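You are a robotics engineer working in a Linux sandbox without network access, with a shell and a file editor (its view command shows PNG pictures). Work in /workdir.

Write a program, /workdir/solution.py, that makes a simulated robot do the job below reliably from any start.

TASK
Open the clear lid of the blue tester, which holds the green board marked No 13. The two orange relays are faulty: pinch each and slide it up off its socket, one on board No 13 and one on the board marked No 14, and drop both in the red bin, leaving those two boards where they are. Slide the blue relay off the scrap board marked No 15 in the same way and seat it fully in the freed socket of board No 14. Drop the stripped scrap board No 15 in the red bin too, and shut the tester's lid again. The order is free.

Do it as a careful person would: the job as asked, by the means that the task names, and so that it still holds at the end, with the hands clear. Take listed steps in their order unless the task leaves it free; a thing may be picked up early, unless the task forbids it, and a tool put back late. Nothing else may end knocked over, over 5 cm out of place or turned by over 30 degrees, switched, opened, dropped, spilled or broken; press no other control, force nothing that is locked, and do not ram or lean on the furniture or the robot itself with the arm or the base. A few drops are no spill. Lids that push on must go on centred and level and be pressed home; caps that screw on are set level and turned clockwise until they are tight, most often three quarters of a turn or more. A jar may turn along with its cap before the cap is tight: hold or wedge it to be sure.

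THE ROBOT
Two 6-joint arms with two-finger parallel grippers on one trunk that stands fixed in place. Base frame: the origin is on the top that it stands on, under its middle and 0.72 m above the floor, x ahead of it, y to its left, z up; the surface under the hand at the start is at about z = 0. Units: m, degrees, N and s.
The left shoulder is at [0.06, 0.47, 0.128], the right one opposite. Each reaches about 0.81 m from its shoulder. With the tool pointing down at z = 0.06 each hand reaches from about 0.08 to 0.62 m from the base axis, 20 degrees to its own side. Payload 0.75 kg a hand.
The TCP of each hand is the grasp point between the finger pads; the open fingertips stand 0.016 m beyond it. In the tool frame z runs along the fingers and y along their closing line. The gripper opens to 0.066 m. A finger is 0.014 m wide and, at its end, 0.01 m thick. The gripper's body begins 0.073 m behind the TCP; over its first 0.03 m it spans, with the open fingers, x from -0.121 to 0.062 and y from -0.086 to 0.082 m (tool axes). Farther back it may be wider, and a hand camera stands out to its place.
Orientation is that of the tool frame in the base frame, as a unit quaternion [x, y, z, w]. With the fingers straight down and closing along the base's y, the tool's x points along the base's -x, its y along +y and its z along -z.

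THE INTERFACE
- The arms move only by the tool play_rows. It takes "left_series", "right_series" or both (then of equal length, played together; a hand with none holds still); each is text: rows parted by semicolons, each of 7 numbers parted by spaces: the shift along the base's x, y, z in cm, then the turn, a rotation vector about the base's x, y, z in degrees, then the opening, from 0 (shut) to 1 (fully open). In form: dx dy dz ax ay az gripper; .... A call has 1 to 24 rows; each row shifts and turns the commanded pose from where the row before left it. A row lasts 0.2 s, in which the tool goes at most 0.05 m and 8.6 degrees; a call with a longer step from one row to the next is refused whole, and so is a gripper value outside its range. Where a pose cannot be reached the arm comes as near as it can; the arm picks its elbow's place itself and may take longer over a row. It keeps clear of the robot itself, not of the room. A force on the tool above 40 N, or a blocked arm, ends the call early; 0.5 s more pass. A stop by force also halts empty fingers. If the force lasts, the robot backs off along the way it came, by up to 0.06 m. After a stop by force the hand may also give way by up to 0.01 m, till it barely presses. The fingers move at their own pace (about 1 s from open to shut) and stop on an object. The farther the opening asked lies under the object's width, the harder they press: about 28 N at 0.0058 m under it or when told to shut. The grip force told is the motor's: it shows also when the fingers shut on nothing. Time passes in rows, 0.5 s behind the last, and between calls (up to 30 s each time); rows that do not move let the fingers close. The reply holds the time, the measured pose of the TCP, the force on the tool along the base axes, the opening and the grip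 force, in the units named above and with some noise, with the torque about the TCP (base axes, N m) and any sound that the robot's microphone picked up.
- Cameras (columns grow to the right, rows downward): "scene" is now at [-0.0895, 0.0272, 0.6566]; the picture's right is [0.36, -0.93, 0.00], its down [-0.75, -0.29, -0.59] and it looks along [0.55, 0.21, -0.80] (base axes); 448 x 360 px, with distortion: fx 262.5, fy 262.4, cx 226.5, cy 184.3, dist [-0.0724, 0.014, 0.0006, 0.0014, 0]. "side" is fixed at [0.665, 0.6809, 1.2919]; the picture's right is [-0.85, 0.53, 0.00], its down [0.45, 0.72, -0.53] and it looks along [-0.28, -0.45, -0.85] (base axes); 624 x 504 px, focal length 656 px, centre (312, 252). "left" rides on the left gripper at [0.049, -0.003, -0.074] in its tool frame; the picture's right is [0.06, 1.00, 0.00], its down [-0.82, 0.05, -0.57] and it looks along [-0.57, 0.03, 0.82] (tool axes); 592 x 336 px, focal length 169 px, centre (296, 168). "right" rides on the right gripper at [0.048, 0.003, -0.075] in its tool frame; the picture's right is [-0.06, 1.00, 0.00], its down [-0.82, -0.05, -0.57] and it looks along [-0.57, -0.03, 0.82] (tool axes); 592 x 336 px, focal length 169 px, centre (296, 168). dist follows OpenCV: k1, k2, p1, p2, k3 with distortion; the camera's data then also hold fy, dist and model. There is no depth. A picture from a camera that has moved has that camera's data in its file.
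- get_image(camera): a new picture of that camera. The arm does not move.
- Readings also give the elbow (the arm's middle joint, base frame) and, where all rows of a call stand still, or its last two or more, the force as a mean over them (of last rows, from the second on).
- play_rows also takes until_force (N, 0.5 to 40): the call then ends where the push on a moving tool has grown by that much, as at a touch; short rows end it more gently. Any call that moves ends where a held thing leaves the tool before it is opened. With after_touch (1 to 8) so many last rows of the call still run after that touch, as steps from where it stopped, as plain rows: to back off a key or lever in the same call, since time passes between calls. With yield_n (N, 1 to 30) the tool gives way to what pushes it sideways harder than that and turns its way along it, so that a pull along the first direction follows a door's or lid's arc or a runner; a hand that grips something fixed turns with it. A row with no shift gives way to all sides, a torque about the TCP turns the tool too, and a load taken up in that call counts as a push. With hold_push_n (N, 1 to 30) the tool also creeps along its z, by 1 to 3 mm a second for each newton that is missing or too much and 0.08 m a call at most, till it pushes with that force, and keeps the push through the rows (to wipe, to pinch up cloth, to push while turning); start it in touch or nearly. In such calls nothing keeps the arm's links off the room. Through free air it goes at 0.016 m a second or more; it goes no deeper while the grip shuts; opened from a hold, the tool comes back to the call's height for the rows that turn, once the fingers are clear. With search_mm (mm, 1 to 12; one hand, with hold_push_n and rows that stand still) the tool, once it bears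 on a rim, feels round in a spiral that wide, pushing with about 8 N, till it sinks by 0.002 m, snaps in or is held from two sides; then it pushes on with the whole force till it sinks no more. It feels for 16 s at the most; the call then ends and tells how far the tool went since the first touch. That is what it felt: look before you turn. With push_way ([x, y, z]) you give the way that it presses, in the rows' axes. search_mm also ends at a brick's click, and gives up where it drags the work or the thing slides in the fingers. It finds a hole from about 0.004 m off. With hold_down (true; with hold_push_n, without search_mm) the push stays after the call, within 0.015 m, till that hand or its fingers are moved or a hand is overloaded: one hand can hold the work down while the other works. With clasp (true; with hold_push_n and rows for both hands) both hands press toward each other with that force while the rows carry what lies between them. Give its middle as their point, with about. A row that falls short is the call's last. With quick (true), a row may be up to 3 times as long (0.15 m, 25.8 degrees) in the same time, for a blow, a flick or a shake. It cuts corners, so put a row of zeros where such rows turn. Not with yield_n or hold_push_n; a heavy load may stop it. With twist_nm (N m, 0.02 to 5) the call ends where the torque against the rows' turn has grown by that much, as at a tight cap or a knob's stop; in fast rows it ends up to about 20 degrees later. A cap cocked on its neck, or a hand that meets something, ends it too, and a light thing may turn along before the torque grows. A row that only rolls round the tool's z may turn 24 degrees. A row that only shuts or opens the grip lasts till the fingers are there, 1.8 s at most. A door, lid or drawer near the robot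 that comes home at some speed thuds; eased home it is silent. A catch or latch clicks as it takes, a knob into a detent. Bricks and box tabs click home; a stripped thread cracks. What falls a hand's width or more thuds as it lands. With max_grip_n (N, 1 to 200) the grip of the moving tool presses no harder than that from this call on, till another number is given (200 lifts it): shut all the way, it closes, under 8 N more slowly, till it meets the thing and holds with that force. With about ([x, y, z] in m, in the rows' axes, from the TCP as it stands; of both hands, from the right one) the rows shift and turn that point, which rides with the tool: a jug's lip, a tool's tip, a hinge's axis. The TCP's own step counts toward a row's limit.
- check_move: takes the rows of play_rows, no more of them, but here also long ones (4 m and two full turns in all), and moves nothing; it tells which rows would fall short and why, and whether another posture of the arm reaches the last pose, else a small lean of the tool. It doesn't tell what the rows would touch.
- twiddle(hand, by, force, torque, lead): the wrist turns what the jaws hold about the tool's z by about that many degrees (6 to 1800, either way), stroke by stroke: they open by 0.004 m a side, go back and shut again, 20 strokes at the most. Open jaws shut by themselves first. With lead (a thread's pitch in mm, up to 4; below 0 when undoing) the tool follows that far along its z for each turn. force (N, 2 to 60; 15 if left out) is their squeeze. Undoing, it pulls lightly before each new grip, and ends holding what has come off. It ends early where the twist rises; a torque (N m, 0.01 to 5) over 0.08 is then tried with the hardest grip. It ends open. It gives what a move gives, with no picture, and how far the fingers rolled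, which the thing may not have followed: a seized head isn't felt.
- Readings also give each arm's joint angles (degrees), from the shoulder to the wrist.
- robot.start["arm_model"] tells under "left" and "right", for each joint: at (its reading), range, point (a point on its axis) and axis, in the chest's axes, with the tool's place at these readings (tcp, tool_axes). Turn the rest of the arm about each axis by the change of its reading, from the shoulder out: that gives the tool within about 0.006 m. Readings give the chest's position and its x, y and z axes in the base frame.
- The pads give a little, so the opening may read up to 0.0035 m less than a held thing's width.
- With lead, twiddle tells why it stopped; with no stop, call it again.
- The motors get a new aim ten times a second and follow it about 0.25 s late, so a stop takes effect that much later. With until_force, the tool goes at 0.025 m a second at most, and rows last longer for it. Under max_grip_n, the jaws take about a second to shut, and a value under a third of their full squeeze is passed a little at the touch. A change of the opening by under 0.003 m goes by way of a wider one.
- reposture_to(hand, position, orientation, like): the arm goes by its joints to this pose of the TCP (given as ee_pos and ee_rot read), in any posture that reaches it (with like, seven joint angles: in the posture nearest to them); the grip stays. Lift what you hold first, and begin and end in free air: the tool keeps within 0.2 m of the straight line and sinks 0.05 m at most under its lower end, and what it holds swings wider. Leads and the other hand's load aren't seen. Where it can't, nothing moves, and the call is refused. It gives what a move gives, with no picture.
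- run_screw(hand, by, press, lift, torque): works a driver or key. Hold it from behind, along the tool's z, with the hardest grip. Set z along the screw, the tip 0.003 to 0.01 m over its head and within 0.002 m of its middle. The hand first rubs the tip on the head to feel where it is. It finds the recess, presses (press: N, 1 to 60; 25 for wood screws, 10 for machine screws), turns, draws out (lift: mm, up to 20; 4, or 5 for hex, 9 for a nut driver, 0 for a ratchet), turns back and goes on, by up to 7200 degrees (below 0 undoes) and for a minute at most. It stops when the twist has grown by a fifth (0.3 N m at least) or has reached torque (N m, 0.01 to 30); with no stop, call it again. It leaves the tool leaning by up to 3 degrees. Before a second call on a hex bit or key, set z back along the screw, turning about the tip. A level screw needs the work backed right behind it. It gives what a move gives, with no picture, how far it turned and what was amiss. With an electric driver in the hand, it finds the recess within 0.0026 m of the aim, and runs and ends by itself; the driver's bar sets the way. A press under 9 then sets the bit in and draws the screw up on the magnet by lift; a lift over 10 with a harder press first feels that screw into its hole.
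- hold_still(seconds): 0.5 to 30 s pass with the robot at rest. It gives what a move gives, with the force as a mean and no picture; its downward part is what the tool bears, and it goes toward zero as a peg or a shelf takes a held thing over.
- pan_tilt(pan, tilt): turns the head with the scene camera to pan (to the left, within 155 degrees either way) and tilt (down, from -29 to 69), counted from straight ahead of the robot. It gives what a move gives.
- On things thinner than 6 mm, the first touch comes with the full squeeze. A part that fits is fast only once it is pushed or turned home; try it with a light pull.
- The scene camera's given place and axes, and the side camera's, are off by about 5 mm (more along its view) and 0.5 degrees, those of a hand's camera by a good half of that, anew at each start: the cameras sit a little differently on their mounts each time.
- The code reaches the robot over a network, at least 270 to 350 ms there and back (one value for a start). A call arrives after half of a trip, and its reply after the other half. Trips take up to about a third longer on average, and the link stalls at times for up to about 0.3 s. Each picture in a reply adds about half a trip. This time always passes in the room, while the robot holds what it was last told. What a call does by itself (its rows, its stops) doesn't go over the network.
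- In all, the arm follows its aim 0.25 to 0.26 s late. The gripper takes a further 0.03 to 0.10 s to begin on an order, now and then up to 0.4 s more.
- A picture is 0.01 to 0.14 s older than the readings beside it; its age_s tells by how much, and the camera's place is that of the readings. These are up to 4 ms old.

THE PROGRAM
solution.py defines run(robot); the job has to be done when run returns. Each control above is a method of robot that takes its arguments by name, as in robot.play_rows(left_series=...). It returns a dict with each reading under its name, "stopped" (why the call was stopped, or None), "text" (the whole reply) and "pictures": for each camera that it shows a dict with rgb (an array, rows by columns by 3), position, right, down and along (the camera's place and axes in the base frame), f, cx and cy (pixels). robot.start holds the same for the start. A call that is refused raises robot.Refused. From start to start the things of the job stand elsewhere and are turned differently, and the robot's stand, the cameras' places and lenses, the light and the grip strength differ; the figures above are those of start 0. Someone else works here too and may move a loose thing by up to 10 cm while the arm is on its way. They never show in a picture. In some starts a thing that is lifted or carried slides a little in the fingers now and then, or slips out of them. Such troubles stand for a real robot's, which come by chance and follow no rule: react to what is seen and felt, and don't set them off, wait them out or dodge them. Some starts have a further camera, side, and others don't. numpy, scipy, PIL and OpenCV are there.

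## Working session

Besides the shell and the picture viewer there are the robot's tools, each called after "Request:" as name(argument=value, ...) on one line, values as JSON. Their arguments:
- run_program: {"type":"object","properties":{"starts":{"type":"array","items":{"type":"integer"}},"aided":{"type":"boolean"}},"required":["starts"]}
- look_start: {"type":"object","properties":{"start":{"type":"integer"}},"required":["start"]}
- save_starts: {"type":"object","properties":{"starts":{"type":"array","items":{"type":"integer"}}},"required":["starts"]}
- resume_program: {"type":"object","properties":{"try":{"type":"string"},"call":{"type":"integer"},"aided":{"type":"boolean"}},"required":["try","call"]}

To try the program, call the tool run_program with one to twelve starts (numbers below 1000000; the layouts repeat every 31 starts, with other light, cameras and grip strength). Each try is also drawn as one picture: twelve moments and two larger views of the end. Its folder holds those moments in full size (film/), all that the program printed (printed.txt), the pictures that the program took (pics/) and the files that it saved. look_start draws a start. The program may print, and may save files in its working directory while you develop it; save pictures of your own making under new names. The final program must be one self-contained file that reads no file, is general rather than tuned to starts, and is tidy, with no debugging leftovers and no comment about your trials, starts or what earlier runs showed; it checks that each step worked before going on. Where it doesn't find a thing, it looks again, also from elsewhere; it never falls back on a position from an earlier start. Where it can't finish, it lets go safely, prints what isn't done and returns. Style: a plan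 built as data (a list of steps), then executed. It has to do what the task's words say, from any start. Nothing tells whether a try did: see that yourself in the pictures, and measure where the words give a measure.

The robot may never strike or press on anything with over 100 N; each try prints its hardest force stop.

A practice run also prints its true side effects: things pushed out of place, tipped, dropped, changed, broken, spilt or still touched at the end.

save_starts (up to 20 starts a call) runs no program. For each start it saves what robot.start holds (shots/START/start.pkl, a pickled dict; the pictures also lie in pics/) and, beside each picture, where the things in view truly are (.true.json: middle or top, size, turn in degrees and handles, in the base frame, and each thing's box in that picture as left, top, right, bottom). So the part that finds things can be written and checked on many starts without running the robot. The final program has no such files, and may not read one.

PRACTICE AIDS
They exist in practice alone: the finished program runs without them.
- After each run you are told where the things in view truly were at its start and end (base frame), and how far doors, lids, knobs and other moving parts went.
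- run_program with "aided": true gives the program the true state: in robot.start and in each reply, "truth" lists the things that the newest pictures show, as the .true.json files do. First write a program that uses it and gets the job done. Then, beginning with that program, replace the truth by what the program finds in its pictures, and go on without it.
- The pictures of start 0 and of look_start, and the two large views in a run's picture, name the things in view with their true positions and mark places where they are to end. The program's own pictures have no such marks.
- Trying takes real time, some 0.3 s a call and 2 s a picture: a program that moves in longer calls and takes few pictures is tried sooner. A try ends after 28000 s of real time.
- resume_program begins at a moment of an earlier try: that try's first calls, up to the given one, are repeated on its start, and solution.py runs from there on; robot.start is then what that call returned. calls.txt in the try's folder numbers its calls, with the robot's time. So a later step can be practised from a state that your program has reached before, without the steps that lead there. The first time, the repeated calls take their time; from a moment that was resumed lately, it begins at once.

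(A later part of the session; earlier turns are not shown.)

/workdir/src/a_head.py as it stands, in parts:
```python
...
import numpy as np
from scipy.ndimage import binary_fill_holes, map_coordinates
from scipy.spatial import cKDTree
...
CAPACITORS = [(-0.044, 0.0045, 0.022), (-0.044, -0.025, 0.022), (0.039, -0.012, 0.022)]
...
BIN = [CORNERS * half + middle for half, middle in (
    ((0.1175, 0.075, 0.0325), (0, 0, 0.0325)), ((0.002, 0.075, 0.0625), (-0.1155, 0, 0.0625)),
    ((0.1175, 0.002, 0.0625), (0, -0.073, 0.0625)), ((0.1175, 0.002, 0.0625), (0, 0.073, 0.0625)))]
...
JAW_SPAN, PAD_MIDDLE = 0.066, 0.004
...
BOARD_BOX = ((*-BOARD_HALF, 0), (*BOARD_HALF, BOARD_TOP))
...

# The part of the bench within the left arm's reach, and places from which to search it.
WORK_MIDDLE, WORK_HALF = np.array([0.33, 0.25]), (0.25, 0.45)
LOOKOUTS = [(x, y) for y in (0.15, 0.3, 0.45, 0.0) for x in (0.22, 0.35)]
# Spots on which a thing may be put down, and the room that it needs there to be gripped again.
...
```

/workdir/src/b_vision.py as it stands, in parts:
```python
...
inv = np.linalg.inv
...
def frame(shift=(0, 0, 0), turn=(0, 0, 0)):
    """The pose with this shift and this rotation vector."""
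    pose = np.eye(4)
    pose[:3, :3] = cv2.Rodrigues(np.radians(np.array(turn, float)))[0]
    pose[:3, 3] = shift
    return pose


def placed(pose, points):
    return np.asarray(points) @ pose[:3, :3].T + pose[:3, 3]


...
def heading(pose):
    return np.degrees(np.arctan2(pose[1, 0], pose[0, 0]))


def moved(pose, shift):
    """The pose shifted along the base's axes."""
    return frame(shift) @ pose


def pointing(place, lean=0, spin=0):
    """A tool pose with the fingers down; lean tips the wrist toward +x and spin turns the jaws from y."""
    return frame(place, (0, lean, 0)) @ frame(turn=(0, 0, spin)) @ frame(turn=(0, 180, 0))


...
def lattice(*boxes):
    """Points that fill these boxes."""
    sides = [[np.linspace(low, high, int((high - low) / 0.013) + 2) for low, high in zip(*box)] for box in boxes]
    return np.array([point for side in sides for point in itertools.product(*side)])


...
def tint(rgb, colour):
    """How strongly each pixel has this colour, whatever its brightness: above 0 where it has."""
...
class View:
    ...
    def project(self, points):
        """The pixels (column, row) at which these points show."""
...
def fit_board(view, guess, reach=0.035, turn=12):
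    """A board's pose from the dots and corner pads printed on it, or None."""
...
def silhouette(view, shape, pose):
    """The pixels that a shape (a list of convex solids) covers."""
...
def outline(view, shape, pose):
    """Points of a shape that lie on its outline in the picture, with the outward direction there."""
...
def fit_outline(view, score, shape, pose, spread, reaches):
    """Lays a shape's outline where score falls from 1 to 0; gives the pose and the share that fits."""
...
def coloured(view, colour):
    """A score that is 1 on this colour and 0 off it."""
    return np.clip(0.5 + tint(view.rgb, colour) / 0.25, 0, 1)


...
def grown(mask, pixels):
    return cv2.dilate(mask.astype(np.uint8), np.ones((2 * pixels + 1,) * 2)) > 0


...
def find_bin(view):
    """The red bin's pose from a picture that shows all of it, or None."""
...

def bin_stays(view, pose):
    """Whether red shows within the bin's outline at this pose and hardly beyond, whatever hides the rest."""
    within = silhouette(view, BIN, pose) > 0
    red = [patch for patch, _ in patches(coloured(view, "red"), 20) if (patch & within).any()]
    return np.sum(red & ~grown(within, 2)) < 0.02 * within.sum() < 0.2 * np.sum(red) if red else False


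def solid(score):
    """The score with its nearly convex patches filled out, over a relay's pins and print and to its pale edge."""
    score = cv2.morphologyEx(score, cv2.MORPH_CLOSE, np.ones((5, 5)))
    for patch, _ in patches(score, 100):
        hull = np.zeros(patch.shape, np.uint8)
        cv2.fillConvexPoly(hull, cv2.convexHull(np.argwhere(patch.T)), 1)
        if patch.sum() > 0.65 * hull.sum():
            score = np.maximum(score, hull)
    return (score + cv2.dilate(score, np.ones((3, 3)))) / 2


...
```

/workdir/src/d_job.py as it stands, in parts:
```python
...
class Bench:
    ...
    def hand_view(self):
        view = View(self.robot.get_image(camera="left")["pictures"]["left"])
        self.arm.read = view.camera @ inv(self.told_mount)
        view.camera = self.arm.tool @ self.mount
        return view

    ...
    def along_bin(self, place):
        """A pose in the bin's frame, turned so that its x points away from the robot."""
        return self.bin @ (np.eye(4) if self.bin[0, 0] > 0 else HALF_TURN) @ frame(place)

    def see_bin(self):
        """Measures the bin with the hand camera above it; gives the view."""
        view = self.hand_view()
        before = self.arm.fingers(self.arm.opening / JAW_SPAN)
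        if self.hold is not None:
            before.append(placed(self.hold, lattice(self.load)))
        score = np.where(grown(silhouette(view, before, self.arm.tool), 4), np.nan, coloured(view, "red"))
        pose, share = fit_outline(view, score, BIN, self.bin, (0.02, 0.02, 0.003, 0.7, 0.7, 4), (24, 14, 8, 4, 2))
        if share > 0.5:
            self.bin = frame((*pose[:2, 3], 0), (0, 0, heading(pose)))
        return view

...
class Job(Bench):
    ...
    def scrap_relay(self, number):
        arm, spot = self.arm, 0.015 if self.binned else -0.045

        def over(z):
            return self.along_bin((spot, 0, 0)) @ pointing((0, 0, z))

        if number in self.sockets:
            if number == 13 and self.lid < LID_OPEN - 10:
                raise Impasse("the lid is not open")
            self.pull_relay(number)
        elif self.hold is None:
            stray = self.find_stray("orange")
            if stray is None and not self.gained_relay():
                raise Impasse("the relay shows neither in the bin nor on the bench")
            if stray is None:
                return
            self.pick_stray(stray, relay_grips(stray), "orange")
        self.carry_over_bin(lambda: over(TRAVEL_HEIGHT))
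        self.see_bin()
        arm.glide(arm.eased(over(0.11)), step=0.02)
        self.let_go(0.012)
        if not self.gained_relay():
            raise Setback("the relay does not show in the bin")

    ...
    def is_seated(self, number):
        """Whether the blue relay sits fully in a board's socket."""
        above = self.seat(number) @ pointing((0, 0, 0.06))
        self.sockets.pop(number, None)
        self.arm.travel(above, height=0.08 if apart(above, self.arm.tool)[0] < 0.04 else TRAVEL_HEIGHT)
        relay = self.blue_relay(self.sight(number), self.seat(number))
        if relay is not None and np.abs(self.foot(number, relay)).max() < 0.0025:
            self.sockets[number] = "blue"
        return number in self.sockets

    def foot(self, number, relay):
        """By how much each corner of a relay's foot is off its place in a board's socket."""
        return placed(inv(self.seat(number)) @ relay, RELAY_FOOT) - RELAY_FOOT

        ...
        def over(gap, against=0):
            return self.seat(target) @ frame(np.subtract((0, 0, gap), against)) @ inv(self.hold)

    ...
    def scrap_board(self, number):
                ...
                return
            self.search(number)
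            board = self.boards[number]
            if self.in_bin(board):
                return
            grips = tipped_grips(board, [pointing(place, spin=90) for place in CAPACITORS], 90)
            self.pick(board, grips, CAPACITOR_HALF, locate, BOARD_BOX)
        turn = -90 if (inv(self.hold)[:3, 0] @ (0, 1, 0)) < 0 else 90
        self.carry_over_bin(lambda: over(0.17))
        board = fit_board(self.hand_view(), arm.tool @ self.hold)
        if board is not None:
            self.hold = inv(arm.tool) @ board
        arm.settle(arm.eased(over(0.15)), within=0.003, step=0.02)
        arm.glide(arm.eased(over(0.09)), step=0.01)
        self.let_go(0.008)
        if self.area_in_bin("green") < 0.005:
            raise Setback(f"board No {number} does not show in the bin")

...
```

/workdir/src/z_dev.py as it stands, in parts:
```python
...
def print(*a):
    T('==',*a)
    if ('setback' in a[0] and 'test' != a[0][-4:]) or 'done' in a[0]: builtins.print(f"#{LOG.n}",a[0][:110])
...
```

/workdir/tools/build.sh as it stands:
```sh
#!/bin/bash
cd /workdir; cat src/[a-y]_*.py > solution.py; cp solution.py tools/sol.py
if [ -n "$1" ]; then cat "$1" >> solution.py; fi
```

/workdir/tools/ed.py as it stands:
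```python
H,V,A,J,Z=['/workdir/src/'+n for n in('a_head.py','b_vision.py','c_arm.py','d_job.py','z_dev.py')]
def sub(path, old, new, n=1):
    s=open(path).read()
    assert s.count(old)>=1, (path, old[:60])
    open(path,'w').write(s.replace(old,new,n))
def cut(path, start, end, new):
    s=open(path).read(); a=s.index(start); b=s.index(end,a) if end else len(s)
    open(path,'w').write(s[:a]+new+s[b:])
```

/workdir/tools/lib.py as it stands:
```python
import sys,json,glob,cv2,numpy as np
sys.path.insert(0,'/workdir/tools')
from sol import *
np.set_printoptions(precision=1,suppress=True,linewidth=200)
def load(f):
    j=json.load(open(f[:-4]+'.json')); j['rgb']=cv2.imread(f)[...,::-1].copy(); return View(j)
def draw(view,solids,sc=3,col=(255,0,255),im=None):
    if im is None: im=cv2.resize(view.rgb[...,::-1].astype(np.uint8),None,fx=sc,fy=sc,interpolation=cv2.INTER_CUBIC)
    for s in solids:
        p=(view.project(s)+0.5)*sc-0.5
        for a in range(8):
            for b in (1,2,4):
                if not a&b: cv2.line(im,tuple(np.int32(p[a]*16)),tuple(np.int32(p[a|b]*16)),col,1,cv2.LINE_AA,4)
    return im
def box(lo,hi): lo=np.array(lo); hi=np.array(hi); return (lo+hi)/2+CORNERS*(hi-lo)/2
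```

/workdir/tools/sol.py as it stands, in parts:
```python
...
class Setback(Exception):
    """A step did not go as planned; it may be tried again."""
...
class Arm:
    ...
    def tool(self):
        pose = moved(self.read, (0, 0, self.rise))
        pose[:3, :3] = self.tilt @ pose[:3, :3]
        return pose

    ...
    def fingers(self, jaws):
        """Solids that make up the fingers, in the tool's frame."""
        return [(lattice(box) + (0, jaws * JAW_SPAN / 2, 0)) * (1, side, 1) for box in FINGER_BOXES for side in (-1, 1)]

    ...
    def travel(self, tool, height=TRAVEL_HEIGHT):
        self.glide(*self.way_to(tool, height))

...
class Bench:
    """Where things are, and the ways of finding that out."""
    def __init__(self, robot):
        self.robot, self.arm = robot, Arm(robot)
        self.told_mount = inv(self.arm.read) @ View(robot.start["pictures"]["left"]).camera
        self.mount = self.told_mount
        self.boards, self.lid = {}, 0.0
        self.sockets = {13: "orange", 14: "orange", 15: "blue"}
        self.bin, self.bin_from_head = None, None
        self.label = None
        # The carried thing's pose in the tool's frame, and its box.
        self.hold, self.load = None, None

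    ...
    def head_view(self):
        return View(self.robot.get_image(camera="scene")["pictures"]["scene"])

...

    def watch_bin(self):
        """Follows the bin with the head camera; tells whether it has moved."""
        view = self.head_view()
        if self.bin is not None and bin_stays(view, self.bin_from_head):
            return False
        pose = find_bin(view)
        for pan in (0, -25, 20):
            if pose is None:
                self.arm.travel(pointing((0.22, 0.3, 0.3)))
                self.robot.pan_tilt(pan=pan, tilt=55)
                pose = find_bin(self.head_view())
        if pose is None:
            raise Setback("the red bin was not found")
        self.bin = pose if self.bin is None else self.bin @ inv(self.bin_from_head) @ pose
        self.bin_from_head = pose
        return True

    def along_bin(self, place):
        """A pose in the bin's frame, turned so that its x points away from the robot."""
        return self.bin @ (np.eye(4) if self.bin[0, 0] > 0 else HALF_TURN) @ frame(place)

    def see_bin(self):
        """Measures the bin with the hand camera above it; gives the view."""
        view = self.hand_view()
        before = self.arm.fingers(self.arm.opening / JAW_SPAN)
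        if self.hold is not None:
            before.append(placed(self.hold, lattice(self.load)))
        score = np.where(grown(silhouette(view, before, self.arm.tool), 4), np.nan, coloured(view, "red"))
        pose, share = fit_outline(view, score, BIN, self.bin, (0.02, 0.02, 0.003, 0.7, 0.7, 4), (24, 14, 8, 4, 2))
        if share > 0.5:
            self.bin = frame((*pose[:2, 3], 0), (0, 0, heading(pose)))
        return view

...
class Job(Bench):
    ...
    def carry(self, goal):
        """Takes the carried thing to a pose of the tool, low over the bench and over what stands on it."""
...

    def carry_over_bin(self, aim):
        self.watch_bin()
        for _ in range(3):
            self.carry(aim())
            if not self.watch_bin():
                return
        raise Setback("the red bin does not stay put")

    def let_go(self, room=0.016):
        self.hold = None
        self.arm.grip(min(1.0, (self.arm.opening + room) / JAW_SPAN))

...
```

```bash
cd /workdir; cat > /tmp/e4.py <<'EOF'
from ed import *
cut(V,'def bin_stays(','def solid(','')
cut(J,'    def watch_bin(self):','    def along_bin','''    def behind_hand(self, view):
        """The pixels that the fingers and what they carry may hide."""
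        shape = self.arm.fingers(self.arm.opening / JAW_SPAN)
        if self.hold is not None:
            shape.append(placed(self.hold, lattice(self.load)))
        return grown(silhouette(view, shape, self.arm.tool), 5)

    def watch_bin(self):
        """Tells whether the bin looks moved to the head camera, and finds it anew if so."""
        def reddish(view):
            return np.maximum(tint(view.rgb, "red"), tint(view.rgb, "orange")) > 0

        view = self.head_view()
        if self.bin is not None:
            near = grown(silhouette(view, BIN, self.bin_from_head), 10) & ~self.behind_hand(view)
            if binary_erosion(near & (reddish(view) != self.bin_pixels), np.ones((3, 3))).sum() < 40:
                return False
        pose = find_bin(view)
        for pan in (0, -25, 20):
            if pose is None:
                self.arm.travel(pointing(ASIDE))
                self.robot.pan_tilt(pan=pan, tilt=55)
                view = self.head_view()
                pose = find_bin(view)
        if pose is None:
            raise Setback("the red bin was not found")
        self.bin = pose if self.bin is None else self.bin @ inv(self.bin_from_head) @ pose
        self.bin_from_head, self.bin_pixels = pose, reddish(view)
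        return True

''')
cut(J,'''        before = self.arm.fingers(''','''        pose, share = fit_outline(view, score, BIN, self.bin''','''        score = np.where(self.behind_hand(view), np.nan, coloured(view, "red"))
''')
sub(J,"self.bin, self.bin_from_head = None, None","self.bin, self.bin_from_head, self.bin_pixels = None, None, None")
sub(J,"self.arm.travel(pointing((0.22, 0.3, 0.3)))","self.arm.travel(pointing(ASIDE))")
cut(J,'    def carry_over_bin(self, aim):','    def let_go(','''    def carry_over_bin(self, aim):
        self.watch_bin()
        self.carry(aim())
        if self.watch_bin():
            self.carry(aim())

''')
sub(H,'import binary_fill_holes','import binary_erosion, binary_fill_holes')
sub(H,'''LOOKOUTS = [''','''ASIDE = (0.22, 0.3, 0.3)
LOOKOUTS = [''')
sub(H,"# The part of the bench within the left arm's reach, and places from which to search it.","# The part of the bench within the left arm's reach, a place clear of it, and places from which to search it.")
EOF
tools/py /tmp/e4.py; tools/build.sh; cat > /tmp/b4.py <<'EOF'
from lib import *
import pickle
T={40:(.354,-.062,1),41:(.252,-.057,0),42:(.407,-.046,-16),43:(.441,-.016,-6),44:(.235,-.061,1),45:(.416,-.1,163),46:(.309,-.065,174),47:(.355,-.058,-6)}
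class R: pass
R.start=pickle.load(open('/workdir/shots/0/start.pkl','rb'))
b=Bench(R); mount=b.told_mount
rng=np.random.default_rng(0); ims=[]
for s,(x,y,a) in T.items():
    fs=sorted(glob.glob(f'/workdir/runs/018_start{s}/pics/*left.png'))
    f=fs[-4] if s!=43 else None
    if s==43: continue
    v=load(f); tool=v.camera@inv(mount); b.arm.read=tool; b.arm.opening=0.0132
    best=None
    for cap in CAPACITORS:
        for tw in (0,180):
            g=tool@inv(pointing(cap,spin=90)@frame(turn=(0,0,tw))@frame((-PAD_MIDDLE,0,0)))
            for lean in (0,):
                p=fit_board(v,g)
                if p is not None: best=p; break
            if best is not None: break
        if best is not None: break
    if best is None: print(s,'noboard'); continue
    b.hold=inv(tool)@best; b.load=BOARD_BOX
    sc=np.where(b.behind_hand(v),np.nan,coloured(v,'red'))
    truth=frame((x,y,0),(0,0,a)); out=[]
    for d in(-0.015,0,0.015):
        p,sh=fit_outline(v,sc,BIN,moved(truth,(0,d,0)),(0.02,0.02,0.003,0.7,0.7,4),(40,24,14,8,4,2))
        out.append(f"{(p-truth)[:2,3]*1000} {heading(inv(truth)@p):.0f} {sh:.2f}")
    print(s,(best-truth)[:3,3]*1000,out)
    im=v.rgb.clip(0,255).astype(np.uint8).copy(); im[np.isnan(sc)]//=2
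    pts,_=outline(v,BIN,p)
    for q in v.project(placed(p,pts)): cv2.circle(im,tuple(np.int32(q.clip(-999,999)).tolist()),1,(255,255,0),-1)
    ims.append(im[:220,100:500])
while len(ims)%3: ims.append(ims[0]*0)
cv2.imwrite('/workdir/view/a.png',np.vstack([np.hstack(ims[k:k+3]) for k in range(0,len(ims),3)])[...,::-1])
EOF
tools/py /tmp/b4.py
```

```text
40 [  0.9  -8.9 162.9] ['[-0.2 -3.1] -0 1.04', '[ 0. -3.] -0 1.04', '[ 0.3 -3. ] -0 1.04']
41 [ -2.4  -1.8 170.5] ['[-0.1  1.2] 0 1.55', '[-0.   1.3] 0 1.55', '[0.1 1.4] 0 1.55']
42 [ -4.6  -2.  178.3] ['[5.4 1.5] -2 1.00', '[1. 3.] -2 1.00', '[-3.4  4.4] -2 1.03']
44 [-14.1   4.5 166.8] ['[  0. -15.] -0 0.00', '[0. 0.] -0 0.00', '[ 0. 15.] -0 0.00']
45 [ 12.3 -19.6 151.2] ['[  0. -15.] 0 0.00', '[0. 0.] 0 0.00', '[ 0. 15.] 0 0.00']
46 [-19.3  -2.6 180.1] ['[ 1.2 -4.9] -1 1.00', '[-0.6 -4.6] -1 1.00', '[-2.3 -4.3] -1 1.00']
47 [ -9.4   5.3 178.5] ['[ 0.7 -3.3] 3 1.50', '[-0.3 -3.1] 3 1.55', '[-1.1 -3. ] 3 1.55']
```

View /workdir/view/a.png

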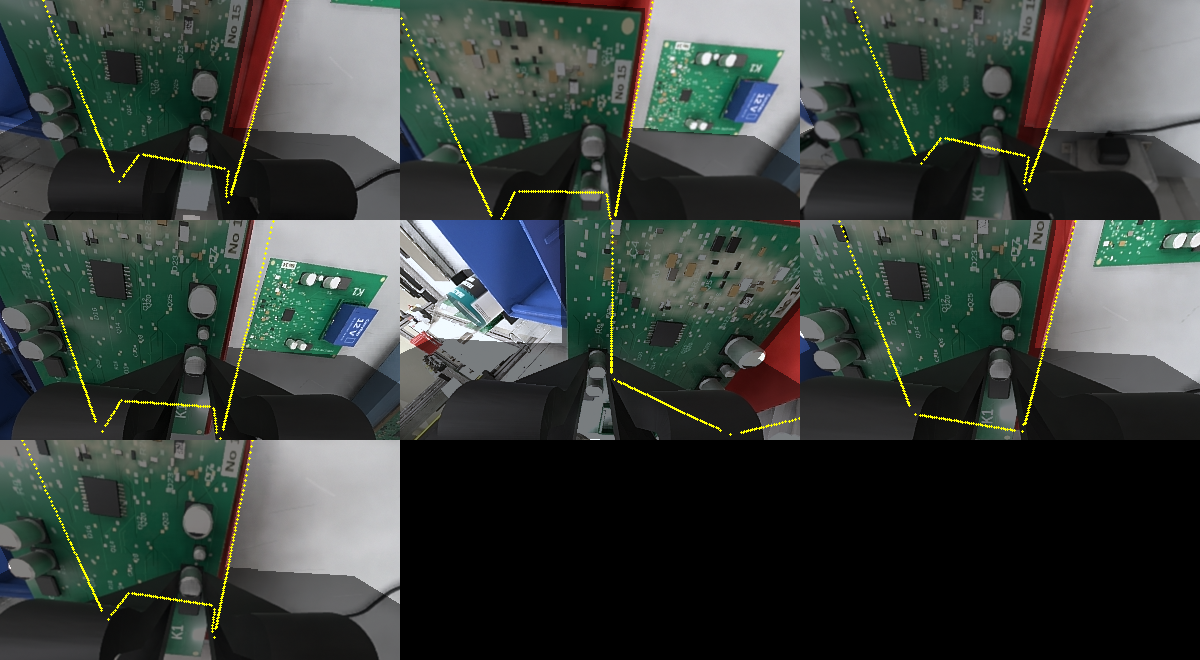

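```bash
cd /workdir; cat > /tmp/e5.py <<'EOF'
from ed import *
sub(J,"(24, 14, 8, 4, 2))","(36, 20, 10, 4, 2))")
cut(J,'''        def over(z):
            return self.along_bin((-0.01''','''        if self.hold is None:
            if self.load''','''        def over(z, aside=0.0):
            board = self.along_bin((-0.01, 0, z)) @ frame(turn=(0, 0, turn))
            return board @ frame((-aside * np.sign(inv(self.hold)[0, 3]), 0, 0)) @ inv(self.hold)

''')
sub(J,'''over(0.17))
        board = fit_board(self.hand_view(), arm.tool @ self.hold)''','''over(0.17, aside=0.012))
        board = fit_board(self.see_bin(), arm.tool @ self.hold)''')
sub(J,"if relay is not None and np.abs(self.foot(number, relay)).max() < 0.0025:","if relay is not None and (self.foot(number, relay) < (0.004, 0.004, 0.0025)).all():")
EOF
tools/py /tmp/e5.py; sed -n '/def is_seated/,/def move_relay/p' src/d_job.py
```

```text
    def is_seated(self, number):
        """Whether the blue relay sits fully in a board's socket."""
        above = self.seat(number) @ pointing((0, 0, 0.06))
        self.sockets.pop(number, None)
        self.arm.travel(above, height=0.08 if apart(above, self.arm.tool)[0] < 0.04 else TRAVEL_HEIGHT)
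        relay = self.blue_relay(self.sight(number), self.seat(number))
        if relay is not None and (self.foot(number, relay) < (0.004, 0.004, 0.0025)).all():
            self.sockets[number] = "blue"
        return number in self.sockets

    def foot(self, number, relay):
        """By how much each corner of a relay's foot is off its place in a board's socket."""
        return placed(inv(self.seat(number)) @ relay, RELAY_FOOT) - RELAY_FOOT

    def move_relay(self, source, target):
```

```bash
cd /workdir; cat > /tmp/e6.py <<'EOF'
from ed import *
sub(J,"(self.foot(number, relay) < (0.004, 0.004, 0.0025)).all()","(np.abs(self.foot(number, relay)) < (0.004, 0.004, 0.0028)).all()")
EOF
tools/py /tmp/e6.py; tools/build.sh src/z_dev.py; python -c "import ast;ast.parse(open('solution.py').read())"
```

```text
(no output)
```

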